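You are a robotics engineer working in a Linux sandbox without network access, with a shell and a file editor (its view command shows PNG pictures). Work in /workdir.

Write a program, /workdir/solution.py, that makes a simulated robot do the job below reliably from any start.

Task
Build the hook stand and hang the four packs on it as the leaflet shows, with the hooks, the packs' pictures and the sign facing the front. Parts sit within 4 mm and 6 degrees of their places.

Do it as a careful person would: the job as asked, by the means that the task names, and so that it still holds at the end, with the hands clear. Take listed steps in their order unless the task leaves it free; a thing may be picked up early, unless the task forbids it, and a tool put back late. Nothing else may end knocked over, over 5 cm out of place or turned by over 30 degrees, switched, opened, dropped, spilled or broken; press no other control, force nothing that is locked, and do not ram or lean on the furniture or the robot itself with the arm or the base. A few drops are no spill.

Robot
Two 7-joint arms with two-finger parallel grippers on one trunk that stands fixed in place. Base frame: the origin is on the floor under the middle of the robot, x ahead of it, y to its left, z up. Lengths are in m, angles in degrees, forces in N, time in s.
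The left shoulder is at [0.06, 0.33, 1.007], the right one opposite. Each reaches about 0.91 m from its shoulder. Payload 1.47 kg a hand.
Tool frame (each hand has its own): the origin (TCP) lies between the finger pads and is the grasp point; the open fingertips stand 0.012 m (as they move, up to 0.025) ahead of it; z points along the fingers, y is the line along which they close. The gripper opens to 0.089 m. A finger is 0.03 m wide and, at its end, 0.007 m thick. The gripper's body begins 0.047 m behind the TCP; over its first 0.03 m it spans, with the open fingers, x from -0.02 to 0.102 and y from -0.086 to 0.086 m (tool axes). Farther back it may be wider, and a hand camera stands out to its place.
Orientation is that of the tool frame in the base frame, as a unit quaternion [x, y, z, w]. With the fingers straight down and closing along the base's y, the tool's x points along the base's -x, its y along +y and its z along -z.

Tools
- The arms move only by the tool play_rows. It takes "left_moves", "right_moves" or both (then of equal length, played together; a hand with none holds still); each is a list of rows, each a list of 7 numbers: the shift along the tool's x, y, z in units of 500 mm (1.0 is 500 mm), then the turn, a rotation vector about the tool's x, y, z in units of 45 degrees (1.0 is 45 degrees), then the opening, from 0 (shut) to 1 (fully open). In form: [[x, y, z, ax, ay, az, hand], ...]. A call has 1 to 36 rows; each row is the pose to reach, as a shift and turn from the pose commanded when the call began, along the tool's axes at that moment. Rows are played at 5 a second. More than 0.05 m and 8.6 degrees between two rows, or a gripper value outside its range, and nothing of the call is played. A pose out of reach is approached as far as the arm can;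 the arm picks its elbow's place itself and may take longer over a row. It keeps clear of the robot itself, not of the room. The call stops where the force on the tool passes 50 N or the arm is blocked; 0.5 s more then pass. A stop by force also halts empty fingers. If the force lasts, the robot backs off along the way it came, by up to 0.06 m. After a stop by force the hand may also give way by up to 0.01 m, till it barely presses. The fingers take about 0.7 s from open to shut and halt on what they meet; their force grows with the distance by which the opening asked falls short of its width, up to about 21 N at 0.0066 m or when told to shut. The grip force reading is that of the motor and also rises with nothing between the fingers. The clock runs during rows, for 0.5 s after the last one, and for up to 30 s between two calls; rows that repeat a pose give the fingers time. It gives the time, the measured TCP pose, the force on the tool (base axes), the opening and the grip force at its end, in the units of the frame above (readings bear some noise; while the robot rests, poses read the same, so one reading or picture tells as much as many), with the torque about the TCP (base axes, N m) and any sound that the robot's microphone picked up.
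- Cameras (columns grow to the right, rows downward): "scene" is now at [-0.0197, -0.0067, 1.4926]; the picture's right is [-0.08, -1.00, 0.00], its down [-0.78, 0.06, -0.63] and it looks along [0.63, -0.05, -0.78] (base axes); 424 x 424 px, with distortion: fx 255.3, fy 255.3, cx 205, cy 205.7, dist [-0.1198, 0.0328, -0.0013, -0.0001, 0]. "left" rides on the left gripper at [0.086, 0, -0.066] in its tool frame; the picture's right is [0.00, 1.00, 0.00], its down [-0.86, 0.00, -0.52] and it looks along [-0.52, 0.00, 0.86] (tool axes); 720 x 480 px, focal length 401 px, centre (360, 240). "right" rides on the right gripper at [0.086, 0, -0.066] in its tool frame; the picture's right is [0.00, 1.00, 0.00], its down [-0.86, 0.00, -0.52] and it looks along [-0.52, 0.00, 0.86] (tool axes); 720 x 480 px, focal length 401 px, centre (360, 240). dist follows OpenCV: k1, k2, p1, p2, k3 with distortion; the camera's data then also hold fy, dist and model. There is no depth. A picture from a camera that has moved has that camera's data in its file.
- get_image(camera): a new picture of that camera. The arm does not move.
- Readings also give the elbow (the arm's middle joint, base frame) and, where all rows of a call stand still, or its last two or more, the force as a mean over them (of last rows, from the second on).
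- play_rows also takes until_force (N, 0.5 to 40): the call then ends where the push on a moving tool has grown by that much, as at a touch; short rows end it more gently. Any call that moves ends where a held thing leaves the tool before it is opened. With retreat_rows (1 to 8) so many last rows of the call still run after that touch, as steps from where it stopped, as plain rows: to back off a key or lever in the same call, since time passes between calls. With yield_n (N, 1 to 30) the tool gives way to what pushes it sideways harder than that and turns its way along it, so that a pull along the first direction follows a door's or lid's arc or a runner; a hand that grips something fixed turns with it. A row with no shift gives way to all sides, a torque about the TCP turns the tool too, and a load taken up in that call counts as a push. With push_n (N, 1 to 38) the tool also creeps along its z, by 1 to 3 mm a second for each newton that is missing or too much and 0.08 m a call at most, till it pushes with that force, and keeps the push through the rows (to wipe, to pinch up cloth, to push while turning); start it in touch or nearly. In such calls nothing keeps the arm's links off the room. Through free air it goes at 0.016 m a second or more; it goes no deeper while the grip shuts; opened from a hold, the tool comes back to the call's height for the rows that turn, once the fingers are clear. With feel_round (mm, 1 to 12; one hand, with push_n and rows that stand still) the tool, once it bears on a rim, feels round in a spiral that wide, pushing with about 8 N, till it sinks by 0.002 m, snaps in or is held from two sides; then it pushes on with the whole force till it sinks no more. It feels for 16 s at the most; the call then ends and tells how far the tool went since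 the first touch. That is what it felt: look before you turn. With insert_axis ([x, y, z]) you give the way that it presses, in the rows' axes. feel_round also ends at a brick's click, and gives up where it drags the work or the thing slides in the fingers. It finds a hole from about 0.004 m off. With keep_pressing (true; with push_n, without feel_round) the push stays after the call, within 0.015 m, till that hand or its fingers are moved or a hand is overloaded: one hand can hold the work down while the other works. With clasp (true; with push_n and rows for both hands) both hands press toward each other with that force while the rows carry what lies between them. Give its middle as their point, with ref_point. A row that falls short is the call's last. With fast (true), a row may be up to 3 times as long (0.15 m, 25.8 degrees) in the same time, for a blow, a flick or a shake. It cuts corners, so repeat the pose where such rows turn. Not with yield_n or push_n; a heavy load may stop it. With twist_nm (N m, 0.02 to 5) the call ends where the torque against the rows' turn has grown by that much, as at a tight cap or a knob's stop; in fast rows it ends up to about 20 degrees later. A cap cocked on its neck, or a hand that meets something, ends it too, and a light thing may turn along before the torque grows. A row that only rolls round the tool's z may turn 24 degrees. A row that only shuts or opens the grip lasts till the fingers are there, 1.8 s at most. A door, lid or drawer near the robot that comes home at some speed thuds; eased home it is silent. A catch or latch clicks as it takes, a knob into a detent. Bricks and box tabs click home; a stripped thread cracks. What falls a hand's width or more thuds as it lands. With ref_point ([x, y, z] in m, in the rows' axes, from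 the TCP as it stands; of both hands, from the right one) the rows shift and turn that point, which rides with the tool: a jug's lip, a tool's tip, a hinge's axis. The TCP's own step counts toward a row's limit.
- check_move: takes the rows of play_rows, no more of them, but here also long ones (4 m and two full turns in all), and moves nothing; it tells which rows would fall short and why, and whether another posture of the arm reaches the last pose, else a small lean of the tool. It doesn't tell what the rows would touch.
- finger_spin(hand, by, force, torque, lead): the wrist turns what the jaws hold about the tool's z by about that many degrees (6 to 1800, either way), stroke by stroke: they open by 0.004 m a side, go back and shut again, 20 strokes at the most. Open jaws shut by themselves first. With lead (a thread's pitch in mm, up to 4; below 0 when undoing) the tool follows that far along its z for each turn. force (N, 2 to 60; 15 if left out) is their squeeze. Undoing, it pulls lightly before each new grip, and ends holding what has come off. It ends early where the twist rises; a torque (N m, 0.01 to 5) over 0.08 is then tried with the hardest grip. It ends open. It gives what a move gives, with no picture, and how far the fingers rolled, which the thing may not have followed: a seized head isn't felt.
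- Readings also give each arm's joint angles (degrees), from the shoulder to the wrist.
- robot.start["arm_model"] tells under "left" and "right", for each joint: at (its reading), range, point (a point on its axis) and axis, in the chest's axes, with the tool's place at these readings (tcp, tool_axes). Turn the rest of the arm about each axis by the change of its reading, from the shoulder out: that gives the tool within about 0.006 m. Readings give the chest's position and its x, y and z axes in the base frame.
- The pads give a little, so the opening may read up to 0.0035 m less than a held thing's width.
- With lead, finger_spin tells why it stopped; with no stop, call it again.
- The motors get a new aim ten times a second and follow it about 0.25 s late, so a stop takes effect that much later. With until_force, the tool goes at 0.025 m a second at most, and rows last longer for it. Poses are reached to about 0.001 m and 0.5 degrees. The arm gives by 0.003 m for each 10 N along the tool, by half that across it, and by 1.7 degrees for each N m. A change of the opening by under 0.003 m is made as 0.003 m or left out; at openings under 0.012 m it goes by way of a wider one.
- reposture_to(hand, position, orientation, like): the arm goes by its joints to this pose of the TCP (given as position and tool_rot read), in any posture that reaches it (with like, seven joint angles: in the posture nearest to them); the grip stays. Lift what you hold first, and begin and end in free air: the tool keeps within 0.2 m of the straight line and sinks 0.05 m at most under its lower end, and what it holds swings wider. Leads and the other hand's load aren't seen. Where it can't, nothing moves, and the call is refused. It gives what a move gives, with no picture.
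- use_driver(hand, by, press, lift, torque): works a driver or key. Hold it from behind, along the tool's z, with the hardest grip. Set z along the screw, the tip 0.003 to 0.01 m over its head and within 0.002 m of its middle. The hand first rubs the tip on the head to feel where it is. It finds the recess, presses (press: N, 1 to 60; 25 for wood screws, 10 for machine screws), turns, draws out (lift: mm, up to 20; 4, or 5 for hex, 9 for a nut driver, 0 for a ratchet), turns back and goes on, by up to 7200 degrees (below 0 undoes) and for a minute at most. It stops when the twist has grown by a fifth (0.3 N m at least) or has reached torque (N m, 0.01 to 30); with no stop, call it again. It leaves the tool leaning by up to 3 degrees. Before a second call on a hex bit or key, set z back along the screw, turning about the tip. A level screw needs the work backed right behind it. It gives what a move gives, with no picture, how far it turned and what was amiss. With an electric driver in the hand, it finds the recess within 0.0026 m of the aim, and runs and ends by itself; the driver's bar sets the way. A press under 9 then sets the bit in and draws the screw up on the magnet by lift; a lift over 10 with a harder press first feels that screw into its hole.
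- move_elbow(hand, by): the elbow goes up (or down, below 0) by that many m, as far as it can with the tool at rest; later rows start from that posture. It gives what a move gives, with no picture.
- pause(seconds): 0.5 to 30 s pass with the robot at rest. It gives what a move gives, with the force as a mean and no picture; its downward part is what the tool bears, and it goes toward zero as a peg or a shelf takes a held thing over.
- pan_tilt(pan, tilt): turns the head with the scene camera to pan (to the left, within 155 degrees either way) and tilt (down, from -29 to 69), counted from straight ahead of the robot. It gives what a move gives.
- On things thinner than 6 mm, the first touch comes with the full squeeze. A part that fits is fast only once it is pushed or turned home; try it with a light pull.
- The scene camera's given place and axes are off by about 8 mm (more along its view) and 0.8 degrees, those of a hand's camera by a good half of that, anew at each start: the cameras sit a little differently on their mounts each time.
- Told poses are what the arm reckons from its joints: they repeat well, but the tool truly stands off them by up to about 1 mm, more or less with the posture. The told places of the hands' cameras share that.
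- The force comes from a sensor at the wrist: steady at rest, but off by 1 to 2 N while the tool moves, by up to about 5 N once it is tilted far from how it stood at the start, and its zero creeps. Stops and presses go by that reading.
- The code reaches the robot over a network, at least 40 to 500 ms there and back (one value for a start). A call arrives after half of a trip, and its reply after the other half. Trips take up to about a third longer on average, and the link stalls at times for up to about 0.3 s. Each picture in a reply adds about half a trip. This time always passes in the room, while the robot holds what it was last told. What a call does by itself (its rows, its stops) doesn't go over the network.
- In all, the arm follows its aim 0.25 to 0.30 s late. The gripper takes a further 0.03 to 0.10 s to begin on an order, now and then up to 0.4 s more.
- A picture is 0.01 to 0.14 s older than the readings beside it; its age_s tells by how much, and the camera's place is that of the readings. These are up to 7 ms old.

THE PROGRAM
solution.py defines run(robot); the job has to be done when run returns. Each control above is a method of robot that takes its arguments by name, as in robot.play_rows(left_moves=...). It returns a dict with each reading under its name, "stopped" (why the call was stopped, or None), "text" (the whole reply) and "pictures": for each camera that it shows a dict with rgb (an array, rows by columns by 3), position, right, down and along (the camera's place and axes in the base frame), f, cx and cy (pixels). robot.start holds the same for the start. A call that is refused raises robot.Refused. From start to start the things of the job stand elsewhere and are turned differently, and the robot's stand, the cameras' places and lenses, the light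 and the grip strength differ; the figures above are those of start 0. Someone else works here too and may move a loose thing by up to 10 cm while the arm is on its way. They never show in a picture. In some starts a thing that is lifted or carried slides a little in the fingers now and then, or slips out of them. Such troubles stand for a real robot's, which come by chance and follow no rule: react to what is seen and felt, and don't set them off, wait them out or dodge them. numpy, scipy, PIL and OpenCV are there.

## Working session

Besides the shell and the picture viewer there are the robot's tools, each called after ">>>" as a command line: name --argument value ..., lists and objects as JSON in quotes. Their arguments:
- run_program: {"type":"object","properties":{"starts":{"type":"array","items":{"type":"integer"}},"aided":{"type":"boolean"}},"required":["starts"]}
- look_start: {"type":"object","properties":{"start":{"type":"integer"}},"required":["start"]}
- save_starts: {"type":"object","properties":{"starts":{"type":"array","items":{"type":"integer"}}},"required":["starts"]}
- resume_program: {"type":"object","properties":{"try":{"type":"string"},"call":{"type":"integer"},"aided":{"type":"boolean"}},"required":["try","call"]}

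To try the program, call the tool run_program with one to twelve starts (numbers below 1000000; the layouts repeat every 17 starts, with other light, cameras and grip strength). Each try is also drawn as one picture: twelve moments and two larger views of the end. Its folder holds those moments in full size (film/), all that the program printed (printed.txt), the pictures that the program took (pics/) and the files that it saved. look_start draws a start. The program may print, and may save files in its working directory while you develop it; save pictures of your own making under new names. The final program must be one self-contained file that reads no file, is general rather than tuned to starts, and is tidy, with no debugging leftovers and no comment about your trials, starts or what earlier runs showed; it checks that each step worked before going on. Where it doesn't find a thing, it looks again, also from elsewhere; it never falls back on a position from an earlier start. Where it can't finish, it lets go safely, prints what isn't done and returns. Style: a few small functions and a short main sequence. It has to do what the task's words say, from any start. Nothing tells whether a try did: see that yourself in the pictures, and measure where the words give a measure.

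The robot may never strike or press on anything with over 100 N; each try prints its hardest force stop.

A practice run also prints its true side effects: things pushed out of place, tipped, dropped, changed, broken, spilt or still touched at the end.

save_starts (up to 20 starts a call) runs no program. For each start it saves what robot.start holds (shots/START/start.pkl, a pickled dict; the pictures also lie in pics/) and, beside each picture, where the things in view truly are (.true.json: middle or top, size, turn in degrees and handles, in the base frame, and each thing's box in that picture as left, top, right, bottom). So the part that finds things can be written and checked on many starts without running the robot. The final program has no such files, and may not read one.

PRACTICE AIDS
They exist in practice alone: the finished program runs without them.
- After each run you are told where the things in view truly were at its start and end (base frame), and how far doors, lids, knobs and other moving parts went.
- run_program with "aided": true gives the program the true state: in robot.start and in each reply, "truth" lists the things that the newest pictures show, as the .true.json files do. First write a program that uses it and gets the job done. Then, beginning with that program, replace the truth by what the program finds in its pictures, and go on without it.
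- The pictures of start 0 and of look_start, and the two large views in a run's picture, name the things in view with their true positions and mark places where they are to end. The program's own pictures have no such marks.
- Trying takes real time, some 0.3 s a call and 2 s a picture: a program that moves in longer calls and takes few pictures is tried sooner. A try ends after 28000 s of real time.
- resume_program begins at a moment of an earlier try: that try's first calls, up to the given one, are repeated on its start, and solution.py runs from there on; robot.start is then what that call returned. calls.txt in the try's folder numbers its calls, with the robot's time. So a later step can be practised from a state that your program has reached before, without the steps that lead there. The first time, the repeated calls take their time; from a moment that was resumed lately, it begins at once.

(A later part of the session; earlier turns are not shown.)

```bash
cd /workdir && wc -l src/*.py && ls dev && cat src/1*.py src/2*.py
```

```text
  333 src/1_shapes.py
  312 src/2_vision.py
  160 src/3_arm.py
  222 src/4_bench.py
  230 src/5_survey.py
  350 src/6_skills.py
  207 src/7_stand.py
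 1814 total
clean.py
crop.py
dims.py
dry.py
dry.sh
dryfall.py
dryfall.sh
drymc.py
drymove.py
dryswing.py
exp1.py
exp1b.py
exp2.py
found.py
held.py
hist.py
inj.sh
inject.py
layouts.py
lc.py
lc.sh
lc_cases.py
lcs.py
lib0.py
lib1.py
mc.sh
measure.py
mk.sh
mkdev.sh
mont.py
off.py
ortho.py
ov.py
packs.py
pm.py
pt.py
res.sh
resume.py
rf.py
rs.sh
seg.sh
slides.py
st.py
sub.py
sv.py
t_col.py
t_feas.py
t_survey.py
tl.sh
tr.sh
why.py
wide.py
wrap.py
x.sh
"""Builds the hook stand and hangs the four packs in the leaflet's order.

Every thing has a box model. Its pose is found by fitting the model's edges to the hand cameras'
pictures, and the same models keep the arms clear of the table, the shelf and the other things.
Poses are 4x4 matrices in metres; models are written in millimetres, with their front toward -y.
"""
from collections import namedtuple
from contextlib import suppress
from functools import cached_property, lru_cache, partial
from itertools import chain, islice, permutations, product, repeat
from operator import itemgetter

import cv2
import numpy as np
from numpy.linalg import inv, norm
from scipy.spatial import cKDTree
from scipy.spatial.transform import Rotation

MM = 0.001
TABLE = 0.74
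OPEN = 0.0888
DOWN = np.array([0, 0, -1.0])
# Ranges of hue, saturation and value, with the table taken as a grey of value 1.
COLOURS = dict(pale=(-35, 325, 0, 0.25, 0.3, 9), dark=(-35, 325, 0, 0.6, 0, 0.75), red=(-35, 14, 0.3, 1, 0.15, 9),
               wood=(16, 42, 0.28, 1, 0.2, 9), yellow=(35, 85, 0.3, 1, 0.2, 9), green=(100, 170, 0.28, 1, 0.15, 9),
               teal=(175, 225, 0.3, 1, 0.2, 9), purple=(235, 310, 0.28, 1, 0.15, 9), mirror=(-35, 325, 0, 1, 0, 9))
PACKS = ('red', 'yellow', 'green', 'purple')

# tool: the tool's pose in the part's frame. entry: the same before the jaws shut and set a loose part square.
Grasp = namedtuple('Grasp', 'tool entry width cost is_square')


class Trouble(Exception):
    """A step did not work, but may when it is tried again."""


class NoGrasp(Trouble):
    """No hand can take a thing onward from where it is."""


class Lost(Exception):
    """A thing is nowhere to be seen."""


# ---------------------------------------------------------------- geometry

def pose(rotation=np.eye(3), place=(0, 0, 0)):
    result = np.eye(4)
    result[:3, :3], result[:3, 3] = rotation, place
    return result


def shift(x=0.0, y=0.0, z=0.0):
    return pose(place=(x, y, z))


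def turn(axis, degrees):
    return pose(cv2.Rodrigues(np.radians(degrees) * np.eye(3)['xyz'.index(axis)])[0])


def apply(frame, points):
    return points @ frame[:3, :3].T + frame[:3, 3]


def rotvec(rotation):
    return Rotation.from_matrix(rotation[:3, :3]).as_rotvec()


def apart(a, b):
    """The distance (m) and the angle (degrees) between two poses."""
    return norm(a[:3, 3] - b[:3, 3]), np.degrees(norm(rotvec(a[:3, :3].T @ b[:3, :3])))


def box_distance(boxes, points):
    """For each point, how far it is outside the nearest box (below 0 inside)."""
    low, high = boxes.T[..., None]
    along = np.ascontiguousarray(points.T)[:, None]
    return np.maximum(low - along, along - high).max(0).min(0)


def hidden(boxes, points, eye):
    """Which points the boxes hide from the eye."""
    length = norm(points - eye, axis=1)
    rays = np.ascontiguousarray((points - eye).T) / length + 1e-12
    a, b = (boxes.T - eye[:, None])[..., None] / rays[:, None]
    enter, leave = np.minimum(a, b).max(0), np.maximum(a, b).min(0)
    return (np.minimum(leave, length) - np.maximum(enter, 0) > 0.2 * MM).any(0)


# ---------------------------------------------------------------- models

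def as_boxes(rows):
    return np.array(rows, float).reshape(-1, 3, 2) * MM


def tube(x, y, outer, inner, low, high):
    return [(x - outer, x - inner, y - outer, y + outer, low, high),
            (x + inner, x + outer, y - outer, y + outer, low, high),
            (x - inner, x + inner, y - outer, y - inner, low, high),
            (x - inner, x + inner, y + inner, y + outer, low, high)]


def outline(*corners):
    return [(a, b, 0) for a, b in zip(corners, corners[1:] + corners[:1])]


def patch(colour, xs, ys, zs, normal=(0, 0, 0)):
    return [(*point, *normal, list(COLOURS).index(colour)) for point in product(xs, ys, zs)]


def line_samples(a, b, radius=0.0, count=None):
    """Rows of point, direction and (for the side of a round rod) signed radius."""
    count = count or int(np.clip(norm(b - a) / (2 * MM), 1, 30))
    points = np.linspace(a, b, count + 2)[1:-1]
    return np.c_[points, np.tile([*(b - a) / norm(b - a), radius], (count, 1))]


def box_edges(boxes, count):
    """Samples of the edges of a union of boxes, without its flat seams."""
    for box, axis, ends in product(boxes, range(3), product((0, 1), repeat=2)):
        across = [(axis + 1) % 3, (axis + 2) % 3]
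        a, b = box[:, 0].copy(), box[:, 1].copy()
        a[across] = b[across] = box[across, ends]
        rows = line_samples(a, b, count=count)
        filled = sum(box_distance(boxes, rows[:, :3] + np.array(side) @ np.eye(3)[across]) < 0
                     for side in product((-0.3 * MM, 0.3 * MM), repeat=2))
        yield rows[filled % 2 == 1]


def box_skin(box, spacing):
    axes = [np.linspace(low, high, int((high - low) / spacing) + 2) for low, high in box]
    points = np.stack(np.meshgrid(*axes), -1).reshape(-1, 3)
    return points[box_distance(box[None], points) > -1e-6]


def fingertip(width):
    """How far the fingertips stand ahead of the TCP; they swing on links of 55 mm."""
    return np.sqrt(0.055 ** 2 - (width / 2 - 0.009) ** 2) - 0.030


@lru_cache(maxsize=None)
def hand_boxes(width):
    """The fingers, the gripper's body and, last, the camera, in the tool frame."""
    inner, tip = width / 2 / MM, fingertip(width) / MM
    finger = [(-15, 15, inner, inner + 7, tip - 10, tip),
              (-15, 15, inner, inner + 12.5, tip - 40, tip - 10),
              (-15, 15, inner, inner + 25, tip - 52, tip - 40),
              (-15, 15, min(inner, 38), min(inner + 50, 87), -90, tip - 52)]
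    mirrored = [(x0, x1, -y1, -y0, z0, z1) for x0, x1, y0, y1, z0, z1 in finger]
    return as_boxes([*finger, *mirrored, (-29, 29, -54, 54, -90, -47), (-38, 38, -54, 54, -190, -90),
                     (-60, -33, -20, 20, -123, -80), (35, 85, -8, 8, -128, -85), (72, 112, -17, 17, -100, -61)])


def grasps_round(skin, point, axis, width, past, cost=0):
    """Grasps that close along the axis at the point, from all directions in which the hand clears the skin."""
    closing = {'x': turn('z', 90), 'y': np.eye(4), 'z': turn('x', 90), 'across rod': turn('x', 84.7)}[axis]
    back = shift(z=past * MM - fingertip(width * MM))
    for angle, flip in product(range(0, 360, 10), (0, 180)):
        tool = shift(*np.array(point) * MM) @ closing @ turn('y', angle) @ turn('z', flip)
        local = apply(inv(tool @ back), skin)
        pinched = local[(abs(local[:, 0]) < 0.012) & (abs(local[:, 1]) > (width / 2 - 1) * MM)]
        bite = fingertip(width * MM) - pinched[:, 2].min(initial=1)
        if bite > 0.005 and box_distance(hand_boxes(width * MM), local).min() > -0.5 * MM:
            for skew in (0, 8, -8, 16, -16):
                yield Grasp(tool @ back, tool @ turn('x', skew) @ back, width * MM,
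                            cost + 0.1 * abs(skew) + 150 * max(0.012 - bite, 0), not skew)


class Shape:
    """boxes: its body. bulk: more of it, with no edges to fit. lines: printed or round edges.

    spots: points of known colour, each seen from the side of its normal; the first leads searches.
    grips: (point between the pads, closing axis, width, how far the fingertips pass that point, cost).
    rests: the ways in which it can lie on the table, as turns about y and then x, the proper one first.
    tips: such turns from which it tips into a handier rest when it is let go just above the table.
    leans: such turns in which it may come to lie against another thing.
    twins: how many turns about its z leave it the same. squeeze: how far under its width the jaws are sent.
    """

    def __init__(self, boxes=(), bulk=(), lines=(), spots=(), grips=(), rests=((0, 0),), tips=(), leans=(), twins=1,
                 spacing=5, per_edge=None, squeeze=OPEN, hangs=False):
        self.squeeze, self.hangs = squeeze, hangs
        self.boxes = as_boxes([*boxes, *bulk])
        self.opaque = as_boxes(boxes)
        drawn = [line_samples(np.array(a) * MM, np.array(b) * MM, r * MM) for a, b, r in lines]
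        self.edges = np.vstack([*box_edges(self.opaque, per_edge), *drawn])
        self.spots = np.array(spots, float).reshape(-1, 7) * ([MM] * 3 + [1] * 4)
        self.skin = np.vstack([box_skin(box, spacing * MM) for box in self.boxes] or [self.edges[:, :3]])
        self.middle = (self.skin.min(0) + self.skin.max(0)) / 2
        self.balance = np.average(self.boxes.mean(2), 0, np.ptp(self.boxes, axis=2).prod(1)) if boxes else self.middle
        self.size = norm(np.ptp(self.skin, axis=0))
        self.is_long, self.has_back = self.size > 0.15, self.spots[:, 4].any()
        self.is_bare = list(COLOURS).index('mirror') in self.spots[:, 6]
        self.rests = [self.resting(*turns) for turns in rests]
        self.stops = self.rests + [shift(z=0.008) @ self.resting(*turns) for turns in tips]
        self.lies = self.rests + [self.resting(*turns) for turns in leans]
        self.grasps = [grasp for grip in grips for grasp in grasps_round(self.skin, *grip)]
        self.twins = [turn('z', 360 * k / twins) for k in range(twins)]

    def resting(self, y, x):
        turned = turn('x', x) @ turn('y', y)
        return shift(z=TABLE - apply(turned, self.skin)[:, 2].min()) @ turned


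def low_grips(point, axis, width):
    """Grips for a thing that has fallen over, where the table keeps slanted fingers from going far."""
    return [(point, axis, width, past, 1.5 - past / 10) for past in (8, 3, -2, -7)]


def pack_shape(colour):
    hole = [line for y in (-0.7, 0.7) for line in outline(
        *((5 * np.cos(a), y, 85 + 5 * np.sin(a)) for a in np.radians(range(-20, 201, 10))))[:-1]]
    return Shape([(-19.8, 19.8, -12, 12, 0, 70), (-19.8, 19.8, -0.7, 0.7, 70, 97)], lines=hole,
                 spots=patch(colour, [0, -13, 13], [0], [73]) + patch(colour, [-13, 13], [0], [88])
                 + patch(colour, [-20], [0], [15, 45], (-1, 0, 0))
                 + patch(colour, [20], [0], [15, 45], (1, 0, 0))
                 + patch(colour, [-15, 15], [-12], [5, 21, 50], (0, -1, 0))
                 + patch('pale', [-13, 13], [12], [28, 45, 62], (0, 1, 0)),
                 grips=[((0, 0, 72), 'x', 40, 14), *low_grips((0, 0, 55), 'x', 40), *low_grips((0, 0, 55), 'y', 24),
                        ((0, 0, 72), 'y', 24, 14, 2), ((0, 0, 10), 'x', 40, 2, 2), ((0, 0, 10), 'y', 24, 2, 2)],
                 rests=[(0, 0), (0, 90), (0, -90), (90, 0), (-90, 0)], leans=[(0, 45), (0, -45), (45, 0), (-45, 0)],
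                 squeeze=0.003, hangs=True)


def on_leaflet(right, up):
    """A point of the leaning sheet, from its middle."""
    return right, 0.47 * up - 20, 274 + 0.883 * up


def leaflet_frame(left, right, low, high):
    return outline(*(on_leaflet(*at) for at in ((left, low), (right, low), (right, high), (left, high))))


def leaflet_patch(colour, rights, ups):
    return [row for at in product(rights, ups) for row in patch(colour, *zip(on_leaflet(*at)))]


SEATS = (-99, -33, 33, 99)
RIBS = (21, -21, 45, -45, 87, -87, 111, -111)
ROD = np.array([(0, -7.5, -17.2), (0, -68, -11.6)])
BASE = Shape([(-155, 155, -64.8, 64.8, 0, 7.4), (-60, 60, -64.8, -61, 7.4, 12.5),
              *tube(-135, 30, 12.2, 9.5, 7.4, 50), *tube(135, 30, 12.2, 9.5, 7.4, 50)],
             lines=outline((-60, -55, 7.6), (60, -55, 7.6), (60, -27, 7.6), (-60, -27, 7.6)),
             spots=patch('yellow', [0, -30, 30, -55, 55], [-31], [8])
             + patch('teal', [-140, -85, 85, 140], [-50, 0, 50], [8]) + patch('teal', [-40, 0, 40], [35], [8]),
             grips=[((x, 30, 40), axis, 25, 12) for x in (135, -135) for axis in 'xy'])
BOARD = Shape([(-100, 100, -100, 100, 0, 11.7), (-95, 95, -19, -11, 11.7, 50),
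               *tube(-45, 60, 17, 9.8, 11.7, 37), *tube(45, 60, 17, 9.8, 11.7, 37)],
              spots=patch('wood', [0, -48, 48, -92, 92], [-88, -50, 20], [12])
              + patch('wood', [-85, 0, 85], [88], [12]))
POST = Shape([(-7.8, 7.8, -7.8, 7.8, 0, 159.5), (-4.8, 4.8, -4.8, 4.8, 159.5, 202)],
             spots=patch('mirror', [0], [0], [160]), twins=4, per_edge=12,
             grips=[grip for axis in 'xy'
                    for grip in (((0, 0, 186), axis, 10, 18), *low_grips((0, 0, 135), axis, 15.6))],
             rests=[(0, 0), (0, 90)], leans=[(0, x) for x in (45, 58, 70, 81, 99, 110, 122, 135)])
BAR = Shape([(-125.5, 125.5, -4, 4, 1, 21), *tube(-135, 0, 9.5, 5.4, 0, 22), *tube(135, 0, 9.5, 5.4, 0, 22),
             *((x - 1.5, x + 1.5, -4, 4, 21, 25.4) for x in RIBS)],
            spots=patch('yellow', RIBS, [0], [23.5]) + patch('dark', [-135, -99, -66, 0, 66, 99, 135], [0], [16]),
            grips=[*(((x, 0, 13), 'y', 8, 8, abs(x) / 150) for x in (0, 66, -66, 105, -105)),
                   *(((x, 0, 11), 'z', 20, 7, 1 + abs(x) / 150) for x in (0, 66, -66)),
                   *(((x, 0, 13.2), 'z', 24.4, 7, 2) for x in (99, -99))],
            rests=[(0, 0), (0, 90), (0, 145)], leans=[(12, 0), *product((90, -90), (78, 62, 45))], twins=2)
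SIGN = Shape([(-125.4, 125.4, -2, 2, 8.3, 58), *tube(-135, 0, 9.6, 5.4, 0, 28), *tube(135, 0, 9.6, 5.4, 0, 28)],
             spots=patch('yellow', [135, -135], [7.5, -7.5], [26])
             + patch('yellow', [-118, -50, 0, 50, 118], [-1.7], [52], (0, -1, 0))
             + patch('pale', [-100, -50, 0, 50, 100], [1.7], [30], (0, 1, 0)),
             grips=[*(((x, 0, 42), 'y', 4, 18, abs(x) / 150) for x in (0, 55, -55, 100, -100)),
                    *(((x, 0, 14), 'z', 28, past, 1) for x in (143, -143) for past in (3.5, 0))],
             rests=[(0, 0), (0, 90), (0, -90), (0, 104), (0, -104)],
             leans=[(12, 0), (-12, 0), *product((90, -90), (77, -77, 55, -55))])
HOOK = Shape([(-9, 9, -7.3, 7.3, 0, 2.8), (-9, 9, -7.3, -4.5, -20, 0), (-9, 9, 4.5, 7.3, -20, 0)],
             bulk=[(-2, 2, y - 5, y + 5, z - 2, z + 2) for _, y, z in np.linspace(*ROD, 13)[1::2]],
             lines=[(*ROD, 2), (*ROD, -2)], spots=patch('mirror', [0], [0], [-5]),
             grips=[((0, 0, -4), 'y', 15, 7),
                    *(((x, 0, z), 'y', 15, 0, 0.7) for x in (-6.5, 0, 6.5) for z in (-4, -10, -15)),
                    *(((0, y, z), 'x', 18, 0, 0.7) for y in (-8, -2, 4) for z in (-4, -9, -14)),
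                    *(((x, 0, -8.6), 'z', 22.8, 0, 1.2) for x in (-5, 0, 5)),
                    *(((0, -48, -13.5), axis, 4.3, past, 2)
                      for axis in ('x', 'across rod') for past in (4, 0, -4, -8))],
< truncated lines 343-431 >
... camera(self):
        return self.tool @ self.arm.mount @ self.mount

    @cached_property
    def colours(self):
        """For each of the COLOURS, which pixels may be of it."""
        hsv = cv2.cvtColor(self.image / self.arm.grey, cv2.COLOR_RGB2HSV)
        hsv[..., 0] = (hsv[..., 0] + 35) % 360 - 35
        return np.array([cv2.inRange(hsv, ranges[::2], ranges[1::2]) > 0 for ranges in COLOURS.values()])

    @cached_property
    def edge_distance(self):
        """For eight directions, each pixel's distance to an edge that faces that way."""
        dx, dy = cv2.Sobel(self.image, -1, 1, 0), cv2.Sobel(self.image, -1, 0, 1)
        facing = np.arctan2(2 * (dx * dy).sum(2), (dx * dx - dy * dy).sum(2)) / 2
        edges = cv2.Canny(np.uint8(self.image), 14, 28, L2gradient=True) > 0
        return np.array([cv2.distanceTransform(np.uint8(~edges | (abs(np.sin(facing - k * np.pi / 8)) > 0.35)),
                                               cv2.DIST_L2, 3) for k in range(8)])

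    def carrier(self, part):
        """From the frame that the part's pose is given in to the camera's."""
        return inv(self.arm.mount) if part.holder is self.arm else inv(self.camera) @ part.frame

    def pixels(self, points):
        return points[..., :2] / np.maximum(points[..., 2:], 1e-3) * self.focal + self.centre

    def lookup(self, points):
        """The rows and columns of points in the camera's frame, and which are in the picture."""
        exact = np.rint(self.pixels(points)).astype(int)
        inside = np.clip(exact, 3, np.array(self.image.shape[1::-1]) - 4)
        return inside[..., 1], inside[..., 0], (inside == exact).all(-1)

    def visible(self, points, blockers):
        """Which points are in the picture and, if any blockers are given, not behind them or the fingers."""
        seen = self.lookup(points)[2]
        solids = [(part.shape.opaque, inv(self.carrier(part) @ part.pose))
                  for part in blockers if part.pose is not None]
        solids += [(hand_boxes(part.holder.width), inv(self.carrier(part)))
                   for part in blockers if part.holder not in (None, self.arm)]
        if blockers:
            solids.append((hand_boxes(self.width + 0.002)[:9] + np.array([-0.5, 0.5]) * MM, self.arm.mount))
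        for boxes, frame in solids:
            seen[seen] = ~hidden(boxes, apply(frame, points[seen]), frame[:3, 3])
        return seen

    def model_edges(self, part, blockers, every=1):
        """The part's edge points in sight, in the camera's frame, and their normals in the picture."""
        frame, edges = self.carrier(part) @ part.pose, part.shape.edges[::every]
        points = apply(frame, edges[:, :3])
        side = np.cross(points, edges[:, 3:6] @ frame[:3, :3].T)
        length = norm(side, axis=1, keepdims=True) + 1e-12
        points = points + edges[:, 6:] * side / length
        seen = self.visible(points, [] if part.shape is PADS else blockers)
        seen &= length[:, 0] > 0.2 * norm(points, axis=1)
        return points[seen], side[seen, :2] / norm(side[seen, :2], axis=1, keepdims=True)

    def model_spots(self, part, blockers):
        frame, spots = self.carrier(part) @ part.pose, part.shape.spots
        points = apply(frame, spots[:, :3])
        toward = -(spots[:, 3:6] @ frame[:3, :3].T * points).sum(1) / norm(points, axis=1)
        seen = self.visible(points, [other for other in blockers if other is not part])
        seen &= (toward > 0.2) | ~spots[:, 3:6].any(1)
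        return points[seen], spots[seen, 6].astype(int)

    def unexplained(self, known):
        """Which pixels are near a strong edge that is none of the known parts'."""
        edges = cv2.Canny(np.uint8(self.image), 30, 60, L2gradient=True)
        for part in known:
            for box in part.shape.boxes:
                corners = apply(self.carrier(part) @ part.pose, np.array(list(product(*box))))
                if corners[:, 2].min() > 0.02:
                    cv2.polylines(edges, [np.int32(self.pixels(corners[ROUND_A_BOX]))], False, 0, 7)
        return cv2.blur(edges, (21, 21)) > 8

    def edge_offsets(self, points, normals, radius):
        """How many pixels along its normal each point is from an edge of the picture (nan: none)."""
        steps = np.arange(-radius - 1, radius + 1.1, 0.5)
        lines = self.pixels(points)[:, None] + normals[:, None] * steps[:, None]
        tangents = normals[:, None, ::-1] * (1, -1)
        a, b, c = (cv2.remap(self.image, np.float32(lines + tangents * k), None, cv2.INTER_CUBIC,
                             borderMode=cv2.BORDER_REPLICATE) for k in (-1.5, 0, 1.5))
        profile = (a + b + c) / 3
        slope = norm(profile[:, 2:] - profile[:, :-2], axis=2)
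        before, at, after = slope[:, :-2], slope[:, 1:-1], slope[:, 2:]
        peaks = (at > before) & (at >= after) & (at > 3.5) & (at > norm(c - a, axis=2)[:, 2:-2] / 2)
        offsets = steps[2:-2] + (after - before) / np.maximum(8 * at - 4 * (before + after), 1e-6)
        merit = peaks * np.minimum(at, 4 * radius) * np.exp(-(steps[2:-2] / radius) ** 2)
        return np.where(peaks.any(1), offsets[np.arange(len(points)), merit.argmax(1)], np.nan)


def edge_equations(part, view, radius):
    """The edges' offsets, and how they change as the part and as the camera shift and turn."""
    points, normals = view.model_edges(part, view.parts)
    offsets = view.edge_offsets(points, normals, radius) if len(points) else np.zeros(0)
    found = np.isfinite(offsets)
    points, normals, depth = points[found], normals[found], points[found, 2:]
    slope = np.c_[normals, -(normals * points[:, :2] / depth).sum(1)] * view.focal / depth
    carrier = view.carrier(part)
    lever = points - apply(carrier, pivot(part))
    by_part = np.c_[slope @ carrier[:3, :3], np.cross(lever, slope) @ carrier[:3, :3]]
    return offsets[found], by_part, -np.c_[slope, np.cross(points, slope)]


def pivot(part):
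    return np.array([0, 0, 0.01]) if part.holder else part.pose[:3, 3]


def nudge(step, about=np.zeros(3)):
    return shift(*(about + step[:3])) @ pose(cv2.Rodrigues(step[3:])[0]) @ shift(*-about)


def fit(slack, views, radii=NEAR):
    """Moves the keys of slack (parts, and arms or views for their cameras) till models and pictures agree."""
    slots = {key: slice(6 * k, 6 * k + 6) for k, key in enumerate(slack)}
    scale = np.concatenate(list(slack.values()))
    moved = np.zeros(len(scale))
    for radius in radii:
        blocks = []
        for part, view in product((key for key in slack if isinstance(key, Part)), views):
            if part.shape is PADS and part.holder is not view.arm:
                continue
            offsets, by_part, by_camera = edge_equations(part, view, radius)
            block = np.zeros((len(offsets), len(scale) + 1))
            block[:, slots[part]], block[:, -1] = by_part, offsets
            for owner in slots.keys() & ({view.arm} if part.holder is view.arm else {view.arm, view}):
                block[:, slots[owner]] = by_camera
            blocks.append(block)
        slopes, offsets = np.vstack(blocks)[:, :-1] * scale, np.vstack(blocks)[:, -1]
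        step = np.zeros(len(scale))
        for tolerance in radius * np.geomspace(1, 0.25, 6):
            weights = (1 + ((offsets - slopes @ step) / tolerance) ** 2) ** -2 / (radius / 2) ** 2
            step = np.linalg.solve(slopes.T * weights @ slopes + np.eye(len(scale)),
                                   slopes.T @ (weights * offsets) - moved)
        moved += step
        for key, slot in slots.items():
            if isinstance(key, Part):
                key.pose = nudge((step * scale)[slot], pivot(key)) @ key.pose
            else:
                key.mount = key.mount @ nudge((step * scale)[slot])


def edge_hits(part, view):
    """For each of the part's edge points in sight, whether the picture has an edge there."""
    points, normals = view.model_edges(part, view.parts)
    if not len(points):
        return []
    return list(abs(view.edge_offsets(points, normals, 2.5)) < np.maximum(1.3, 0.5 * MM * view.focal / points[:, 2]))


def agreement(part, views, share=0.0):
    """From 0 to 1, how well the pictures bear out at least that share of the part's edges, and its colours.

    Colours do not count in the shade of a hand that holds the part.
    """
    edges, spots = [hit for view in views for hit in edge_hits(part, view)], []
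    for view in () if part.holder else views:
        points, colours = view.model_spots(part, view.parts)
        spots.extend(view.colours[(colours, *view.lookup(points)[:2])])
    return sum(edges) / max(len(edges), share * len(part.shape.edges), 25) * (sum(spots) + 2) / (len(spots) + 2)


def aligned(view, known):
    """The view, with its camera's pose corrected by the known parts."""
    fit({view: SWAYING, **dict.fromkeys(known, FIXED)}, [view], MEDIUM)
    return view


def others(part, view):
    return [other for other in view.parts if other is not part and other.pose is not None]


def is_possible(part, where, view):
    """Whether the part, at that pose, is outside the table and all things that it would not have knocked away."""
    edges = apply(where, part.shape.edges[:, :3])
    firm = [other for other in others(part, view) if part.shape is HOOK or not other.shape.hangs]
    return edges[:, 2].min() > TABLE - 7 * MM and all(
        box_distance(other.shape.boxes, apply(inv(other.world), edges)).min() > -2.5 * MM for other in firm)


def best_fit(part, views, slack, starts, share=0.0):
    """Fits the part from each of the poses, the likeliest first, and keeps the best; gives its agreement."""
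    best = 0, part.pose
    for part.pose in starts:
        fit({part: slack}, views, MEDIUM)
        score = agreement(part, views, share)
        if score > best[0] + 0.02 and (slack is not FALLEN or is_possible(part, part.pose, views[0])):
            best = score, part.pose
    part.pose = best[1]
    return best[0]


def rock(part, views, share):
    """Turns a fallen part this way and that for as long as it then fits better; gives its agreement."""
    before, score = 0, best_fit(part, views, FALLEN, [part.pose], share)
    while score > before + 0.04:
        abouts = apply(part.pose, np.linspace(part.shape.skin.min(0), part.shape.skin.max(0), 3))
        turned = [nudge(np.r_[0, 0, 0, sense * angle * axis], about) @ part.pose
                  for angle, sense, axis, about in product((0.1, 0.2, 0.4), (1, -1), part.pose[:3, :3].T, abouts)]
        before, score = score, best_fit(part, views, FALLEN, [part.pose, part.pose @ turn('z', 180), *turned], share)
    return score


def lead_places(part, view, mask, height, wanted):
    """Wanted places at that height where the part's leading spot may be, in tiles of 10 cm."""
    rays = np.c_[(np.c_[columns, rows] - view.centre) / view.focal, np.ones(len(rows))] @ view.camera[:3, :3].T
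    rays = rays[rays[:, 2] < -0.05]
    places = view.camera[:2, 3] + rays[:, :2] * (height - view.camera[2, 3]) / rays[:, 2:]
    cells = np.unique(np.rint(places / 0.004) @ (1, 1j)) * 0.004
    places = np.c_[cells.real, cells.imag, np.full(len(cells), height)]
    places = places[wanted(places)]
    places = places[view.visible(apply(inv(view.camera), places + (0, 0, 0.012)), others(part, view))]
    tiles = np.rint(places[:, :2] / 0.1) @ (1, 1j)
    return [places[tiles == tile] for tile in np.unique(tiles)]


def best_place(part, view, turned, places):
    """Of the places for the leading spot, the one where the part, so turned, looks most likely."""
    part.pose = shift(*(places.mean(0) - apply(turned, part.shape.spots[0, :3]))) @ turned
    points, normals = view.model_edges(part, [part], 1 + len(part.shape.edges) // 150)
    spots, colours = view.model_spots(part, [])
    if len(points) < 20:
        return 0, part.pose
    moves = ((places - places.mean(0)) @ view.camera[:3, :3])[:, None]
    rows, columns, inside = view.lookup(spots + moves)
    colour = ((view.colours[colours, rows, columns] & inside).sum(1) + 1) / (len(spots) + 1)
    facing = np.rint(np.arctan2(normals[:, 1], normals[:, 0]) * 8 / np.pi).astype(int) % 8
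    rows, columns, inside = view.lookup(points + moves)
    miss = view.edge_distance[facing, rows, columns] * points[:, 2] / view.focal
    score = colour * (inside * np.maximum(1 - miss / 0.008, 0)).mean(1)
    return score.max(), shift(*(places[score.argmax()] - places.mean(0))) @ part.pose


def around(middle, reach):
    return lambda places: (abs(places[:, :2] - middle[:2]) < reach).all(1)


def likely_poses(part, view, rests, wanted, swing):
    """Scores and poses of the part at the table's height, the best first; those beside a better one count less."""
    shape, guesses = part.shape, []
    mask = view.colours[int(shape.spots[0, 6])] & (len(rests) == 1 or view.unexplained(others(part, view)))
    for rest in rests:
        step = np.clip(0.8 / norm(np.ptp(apply(rest, shape.edges[:, :3])[:, :2], axis=0)), 4, 12)
        for places in lead_places(part, view, mask, apply(rest, shape.spots[0, :3])[2], wanted):
            tile = [best_place(part, view, turn('z', yaw) @ rest, places) for yaw in np.arange(-swing, swing, step)]
            guesses += [(score * 0.96 ** rank, where) for rank, (score, where) in enumerate(best_first(tile))]
    return best_first(guesses)


def best_first(guesses):
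    return sorted(guesses, key=itemgetter(0), reverse=True)


def raised(part, views, score, where):
    """A guess, moved up the last picture's line of sight till it is possible and the first picture bears it out."""
    spot = apply(where, part.shape.spots[0, :3])
    sight = views[-1].camera[:3, 3] - spot
    lifts = np.outer(np.arange(0, 0.045, 0.002), sight / sight[2])
    too_low = [k for k in range(0, len(lifts), 2) if not is_possible(part, shift(*lifts[k]) @ where, views[0])]
    lifts = lifts[max(too_low, default=0):]
    second, where = best_place(part, views[0], where, spot + lifts[:None if len(views) > 1 else 3])
    return score * second, where


def search(part, views, rests, wanted, swing=180):
    """Puts the part at the wanted place where it agrees best with the pictures; gives the agreement.

    rests are the ways in which it may lie; each is tried in the last picture at all headings within swing degrees.
    With several rests it is taken for a fallen thing, which may lie on another.
    """
    if len(rests) > 1:
        guesses = [raised(part, views, *guess) for guess in likely_poses(part, views[-1], rests, wanted, swing)[:40]]
        guesses, slack, share = best_first(guesses)[:24], FALLEN, 0.33 * len(views)
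    else:
        guesses = likely_poses(part, views[-1], rests, wanted, min(swing, 180 / len(part.shape.twins)))
        guesses, slack, share = guesses[:10], ON_TABLE, 0.33
    poses = [where for _, where in guesses]
    return best_fit(part, views, slack, poses + [where @ turn('z', 180) for where in poses[:2]], share)
```

```bash
cd /workdir && sed -n 272,333p src/1*.py; sed -n 1,42p src/2*.py; cat src/3*.py
```

```text
             bulk=[(-2, 2, y - 5, y + 5, z - 2, z + 2) for _, y, z in np.linspace(*ROD, 13)[1::2]],
             lines=[(*ROD, 2), (*ROD, -2)], spots=patch('mirror', [0], [0], [-5]),
             grips=[((0, 0, -4), 'y', 15, 7),
                    *(((x, 0, z), 'y', 15, 0, 0.7) for x in (-6.5, 0, 6.5) for z in (-4, -10, -15)),
                    *(((0, y, z), 'x', 18, 0, 0.7) for y in (-8, -2, 4) for z in (-4, -9, -14)),
                    *(((x, 0, -8.6), 'z', 22.8, 0, 1.2) for x in (-5, 0, 5)),
                    *(((0, -48, -13.5), axis, 4.3, past, 2)
                      for axis in ('x', 'across rod') for past in (4, 0, -4, -8))],
             rests=[(0, 6), (90, 6), (-90, 6), (180, 11), (0, -90)],
             tips=[(30, 6), (-30, 6), (130, 0), (-130, 0), (0, -55)],
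             leans=product(range(0, 360, 45), (-45, -25, -8, 18, 36)))
# How a hook leans within its play on a rail, and how it is cocked if one end lands on a rib.
SAG = turn('x', 2.5)
PERCHES = [shift(x * MM, 0, 2.6 * MM) @ turn('y', -x - 12 * np.sign(x)) for x in range(-10, 11, 2) if x]
LEAFLET = Shape(bulk=[(-320, 320, -130, 110, 115, 145), (-900, 900, 95, 110, 0, 700),
                      *((-215, 215, -105 + 18 * k, -65 + 18 * k, 140 + 33 * k, 175 + 33 * k) for k in range(8))],
                lines=leaflet_frame(-210, 210, -148.5, 148.5) + leaflet_frame(106, 199, -104, -65)
                + leaflet_frame(0, 102, -141, 119),
                spots=leaflet_patch('dark', (152, 115, 190), (-98, -69))
                + leaflet_patch('pale', (115, 190), (-122, -47)),
                spacing=18)
PADS = Shape(lines=[line for y in (-44.4, 44.4)
                    for line in (((-11, y, 10), (11, y, 10), 0), ((-14, y, 7), (-14, y, -14), 0))])


class Part:
    """A thing of the job. Its pose is in the frame of the hand that holds it, of its support or of the robot."""

    def __init__(self, name, shape, where=None, holder=None):
        self.name, self.shape, self.pose, self.holder = name, shape, where, holder
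        self.support = self.grasp = None

    @property
    def frame(self):
        return self.holder.tool if self.holder else self.support.pose if self.support else np.eye(4)

    @property
    def world(self):
        return self.frame @ self.pose

    @property
    def middle(self):
        return apply(self.world, self.shape.middle)

    @property
    def overhang(self):
        """How far aside of its middle it is held."""
        return abs(self.grasp.tool[0, 3])

    @property
    def freed(self):
        """Its pose once it is taken off what bears it."""
        return self.world @ shift(0, -0.06, 0.006) if self.support and self.shape.hangs else shift(z=0.05) @ self.world

    def settle(self, where, support=None):
        self.holder, self.support = None, support
        self.pose = inv(self.frame) @ where

    def misfit(self, where):
        """How far its middle is from where it would be at that pose (m), and how far it is turned (degrees)."""
        return (norm(self.middle - apply(where, self.shape.middle)),
                min(apart(self.world, where @ twin)[1] for twin in self.shape.twins))


# ---------------------------------------------------------------- seeing

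# How far a fit expects a pose to be off: shifts (m), then turns (rad), in the axes that carry it.
ON_TABLE = (0.01, 0.01, 0.0003, 0.001, 0.001, 0.1)
SEATED = (0.001, 0.001, 0.0004, 0.01, 0.01, 0.02)
FALLEN = (0.005, 0.005, 0.002, 0.05, 0.05, 0.1)
UNMOVED = (0.001, 0.001, 0.0002, 0.0005, 0.0005, 0.002)
GRIPPED = (0.0002, 0.0001, 0.0002, 0.002, 0.002, 0.002)
SLID = (0.0006, 0.0002, 0.001, 0.003, 0.02, 0.003)
FIXED = (1e-6,) * 6
MOUNTED = (0.006,) * 3 + (0.012,) * 3
SWAYING = (0.001,) * 3 + (0.003,) * 3
# Within how many pixels the rounds of a fit look for edges.
NEAR, MEDIUM, FAR = (6, 4, 3, 2.5), (8, 5, 3, 2.5), (16, 10, 6, 4, 3)
ROUND_A_BOX = [0, 1, 3, 2, 0, 4, 5, 1, 5, 7, 3, 7, 6, 2, 6, 4]


def camera_pose(picture):
    axes = np.array([picture['right'], picture['down'], picture['along']]).T
    return pose(Rotation.from_matrix(axes).as_matrix(), picture['position'])


class View:
    """One picture of a hand's camera, with the parts that may hide each other in it."""

    def __init__(self, arm, picture, parts):
        self.arm, self.parts, self.width = arm, parts, arm.width
        self.tool, self.mount = camera_pose(picture) @ inv(arm.told_mount), np.eye(4)
        self.focal, self.centre = picture['f'], np.array([picture['cx'], picture['cy']]) - 0.5
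        self.image = cv2.GaussianBlur(np.float32(picture['rgb']), (0, 0), 0.7)

    @property
    def camera(self):
        return self.tool @ self.arm.mount @ self.mount

    @cached_property
    def colours(self):
        """For each of the COLOURS, which pixels may be of it."""
        hsv = cv2.cvtColor(self.image / self.arm.grey, cv2.COLOR_RGB2HSV)
        hsv[..., 0] = (hsv[..., 0] + 35) % 360 - 35


# ---------------------------------------------------------------- moving

STAND_OFF = 0.055
HOPELESS = 7


def aimed(place, yaw, pitch=0):
    """A tool pose. At yaw 0 the camera is on the robot's side; pitch swings the fingers away from it."""
    return shift(*place) @ turn('z', yaw) @ turn('y', 180 - pitch)


def lean(tools):
    """0 for fingers that point straight down, 2 for level ones."""
    return 2 * (1 + tools[..., 2, 2])


def between(start, end, step):
    """Poses on the straight way to end, about step apart."""
    length, angle = apart(start, end)
    move = inv(start) @ end
    shares = np.linspace(0, 1, min(int(max(length / step, angle / 6)) + 2, 37))[1:]
    return [start @ nudge(share * np.r_[move[:3, 3], rotvec(move)]) for share in shares]


def play(goals, **options):
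    """Takes each arm through its list of tool poses; tells whether nothing stopped them."""
    robot = next(iter(goals)).robot
    reply = robot.play_rows(**{f'{arm.side}_moves': arm.rows(poses) for arm, poses in goals.items()}, **options)
    for arm, poses in goals.items():
        arm.read(reply)
        length, angle = apart(arm.tool, poses[-1])
        arm.aim = arm.tool if reply['stopped'] or length > 0.002 or angle > 1 else poses[-1]
    return not reply['stopped']


class Arm:
    def __init__(self, robot, side):
        self.robot, self.side, self.opening, self.weight = robot, side, OPEN, 0.0
        self.outward = 1 if side == 'left' else -1
        self.rest = aimed((0.3, 0.55 * self.outward, 1.1), 180)
        start = self.read(robot.start)
        model, chest = start['arm_model'][side], pose(np.transpose(start['chest axes']), start['chest position'])
        self.first_joints, self.aim = np.radians(model['at']), self.tool
        self.first_tool = chest @ pose(Rotation.from_matrix(np.transpose(model['tool_axes'])).as_matrix(), model['tcp'])
        self.points, self.axes = apply(chest, np.array(model['point'])), model['axis'] @ chest[:3, :3].T
        self.axes /= norm(self.axes, axis=1, keepdims=True)
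        self.low, self.high = np.radians(model['range']).T + [[0.1], [-0.1]]
        self.low[3] = np.radians(30)
        self.told_mount = self.mount = inv(self.tool) @ camera_pose(start['pictures'][side])

    def read(self, reply):
        own = {key[len(self.side) + 1:]: value for key, value in reply.items() if key.startswith(self.side)}
        self.tool = pose(Rotation.from_quat(own['tool_rot']).as_matrix(), own['position'])
        self.joints, self.width = np.radians(own['joint angles']), own['grip_width']
        return reply

    def is_at(self, goal):
        return np.less(apart(self.tool, goal), (0.005, 2)).all()

    def forward(self, joints):
        """The tool's pose, and a point and the axis of each joint."""
        rotation, place = np.eye(3), np.zeros(3)
        points, axes = np.empty((7, 3)), np.empty((7, 3))
        for k, angle in enumerate(joints - self.first_joints):
            points[k], axes[k] = rotation @ self.points[k] + place, rotation @ self.axes[k]
            rotation = rotation @ cv2.Rodrigues(self.axes[k] * angle)[0]
            place = points[k] - rotation @ self.points[k]
        return pose(rotation, place) @ self.first_tool, points, axes

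    def upright(self, goal):
        """Rough joint angles for a tool pose, with the elbow up."""
        joints = np.radians([0.0, 0, 0, 90, 0, 70, 0])
        wrists = np.array([apply(goal, np.array([0, 0, -0.25])), self.forward(joints)[1][4]]) - self.points[0]
        joints[0] = -np.diff(np.arctan2(wrists[:, 1], wrists[:, 0]))[0] * self.axes[0, 2]
        tool, _, axes = self.forward(joints)
        rest = inv(tool) @ goal
        joints[6] = np.arctan2(rest[1, 0] - rest[0, 1], rest[0, 0] + rest[1, 1]) * (axes[6] @ tool[:3, 2])
        return joints

    def solve(self, goal, joints=None):
        """Joint angles for a tool pose, away from their limits; None if it is out of reach."""
        if norm(apply(goal, np.array([0, 0, -0.25])) - self.points[0]) > 0.72:
            return None
        joints = self.upright(goal) if joints is None else joints
        for step in range(40):
            tool, points, axes = self.forward(joints)
            miss = np.r_[goal[:3, 3] - tool[:3, 3], 0.3 * cv2.Rodrigues(goal[:3, :3] @ tool[:3, :3].T)[0].ravel()]
            if step > 12 and norm(miss) < 0.3 * MM:
                return joints
            slopes = np.c_[np.cross(axes, tool[:3, 3] - points), 0.3 * axes]
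            pull = (np.clip(joints, self.low + 0.2, self.high - 0.2) - joints) * (np.arange(7) != 3)
            weights = 25.0 * (pull != 0)
            pull[2], weights[2] = -joints[2], 1
            weights *= 1e-3 if step < 12 else 1e-5
            damping = np.diag(weights + 1e-5 + 0.3 * miss @ miss)
            change = np.linalg.solve(slopes @ slopes.T + damping, slopes @ miss + weights * pull)
            joints = np.clip(joints + change, self.low, self.high)
        return None

    def strain(self, tools):
        """How awkward tool poses are: leaning, stretched out, or with the wrist rolled near its stop."""
        reach = tools[..., :3, 3] - 0.25 * tools[..., :3, 2] - self.points[0]
        rolled = -(tools[..., :2, 0] * reach[..., :2]).sum(-1) / norm(reach[..., :2], axis=-1)
        stretch = np.interp(norm(reach, axis=-1), (0.15, 0.3, 0.62, 0.68, 0.7, 0.72), (1, 0, 0, 0.3, 0.8, HOPELESS))
        return lean(tools) + stretch + 2 * np.maximum(rolled - 0.8, 0)

    def is_plain(self, joints):
        """Whether a swing to the posture neither bulges nor dips so far that the robot picks a way of its own."""
        way = np.array([self.forward(posture)[0][:3, 3] for posture in np.linspace(self.joints, joints, 17)])
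        bulge = norm(way - np.linspace(way[0], way[-1], len(way)), axis=1).max()
        return bulge < 0.12 and way[:, 2].min() > way[[0, -1], 2].min() - 0.025

    def swing(self, joints, splits=4):
        """Goes to a posture by the joints, in shorter swings if the whole one is not plain or is refused."""
        goal, reply = self.forward(joints)[0], None
        if self.is_plain(joints):
            with suppress(self.robot.Refused):
                reply = self.read(self.robot.reposture_to(
                    hand=self.side, position=goal[:3, 3].tolist(), like=np.degrees(joints).tolist(),
                    orientation=Rotation.from_matrix(goal[:3, :3]).as_quat().tolist()))
        if reply:
            self.aim = self.tool if reply['stopped'] else goal
            if reply['stopped']:
                raise Trouble(f'the {self.side} arm was {reply["stopped"]}')
        elif splits:
            for posture in ((self.joints + joints) / 2, joints):
                self.swing(posture, splits - 1)
        else:
            raise Trouble(f'the {self.side} arm does not get there')

    def rows(self, goals):
        moves = [inv(self.aim) @ goal for goal in goals]
        return np.array([[*move[:3, 3] / 0.5, *np.degrees(rotvec(move)) / 45, self.opening / OPEN]
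                         for move in moves]).tolist()

    def slide(self, goal, step=0.015, **options):
        """Goes to a tool pose along a straight line; tells whether nothing stopped it."""
        return play({self: between(self.aim, goal, step)}, **options)

    def back_off(self):
        goal = self.aim @ shift(z=-STAND_OFF)
        if not self.slide(goal):  # A thing that has just left the fingers may end the call.
            self.slide(goal, until_force=10)

    def grip(self, opening):
        self.opening = float(np.clip(opening, 0, OPEN))
        play({self: [self.aim] * 3})

    def weigh(self):
        """Comes to rest; gives how much more the hand bears than at the last rest (N)."""
        before, self.weight = self.weight, -self.read(self.robot.pause(seconds=0.5))[f'{self.side}_wrist_force'][2]
        return self.weight - before

    def look(self, parts):
        self.weigh()
        view = View(self, self.robot.get_image(camera=self.side)['pictures'][self.side], parts)
        self.tool = view.tool
        return view
```

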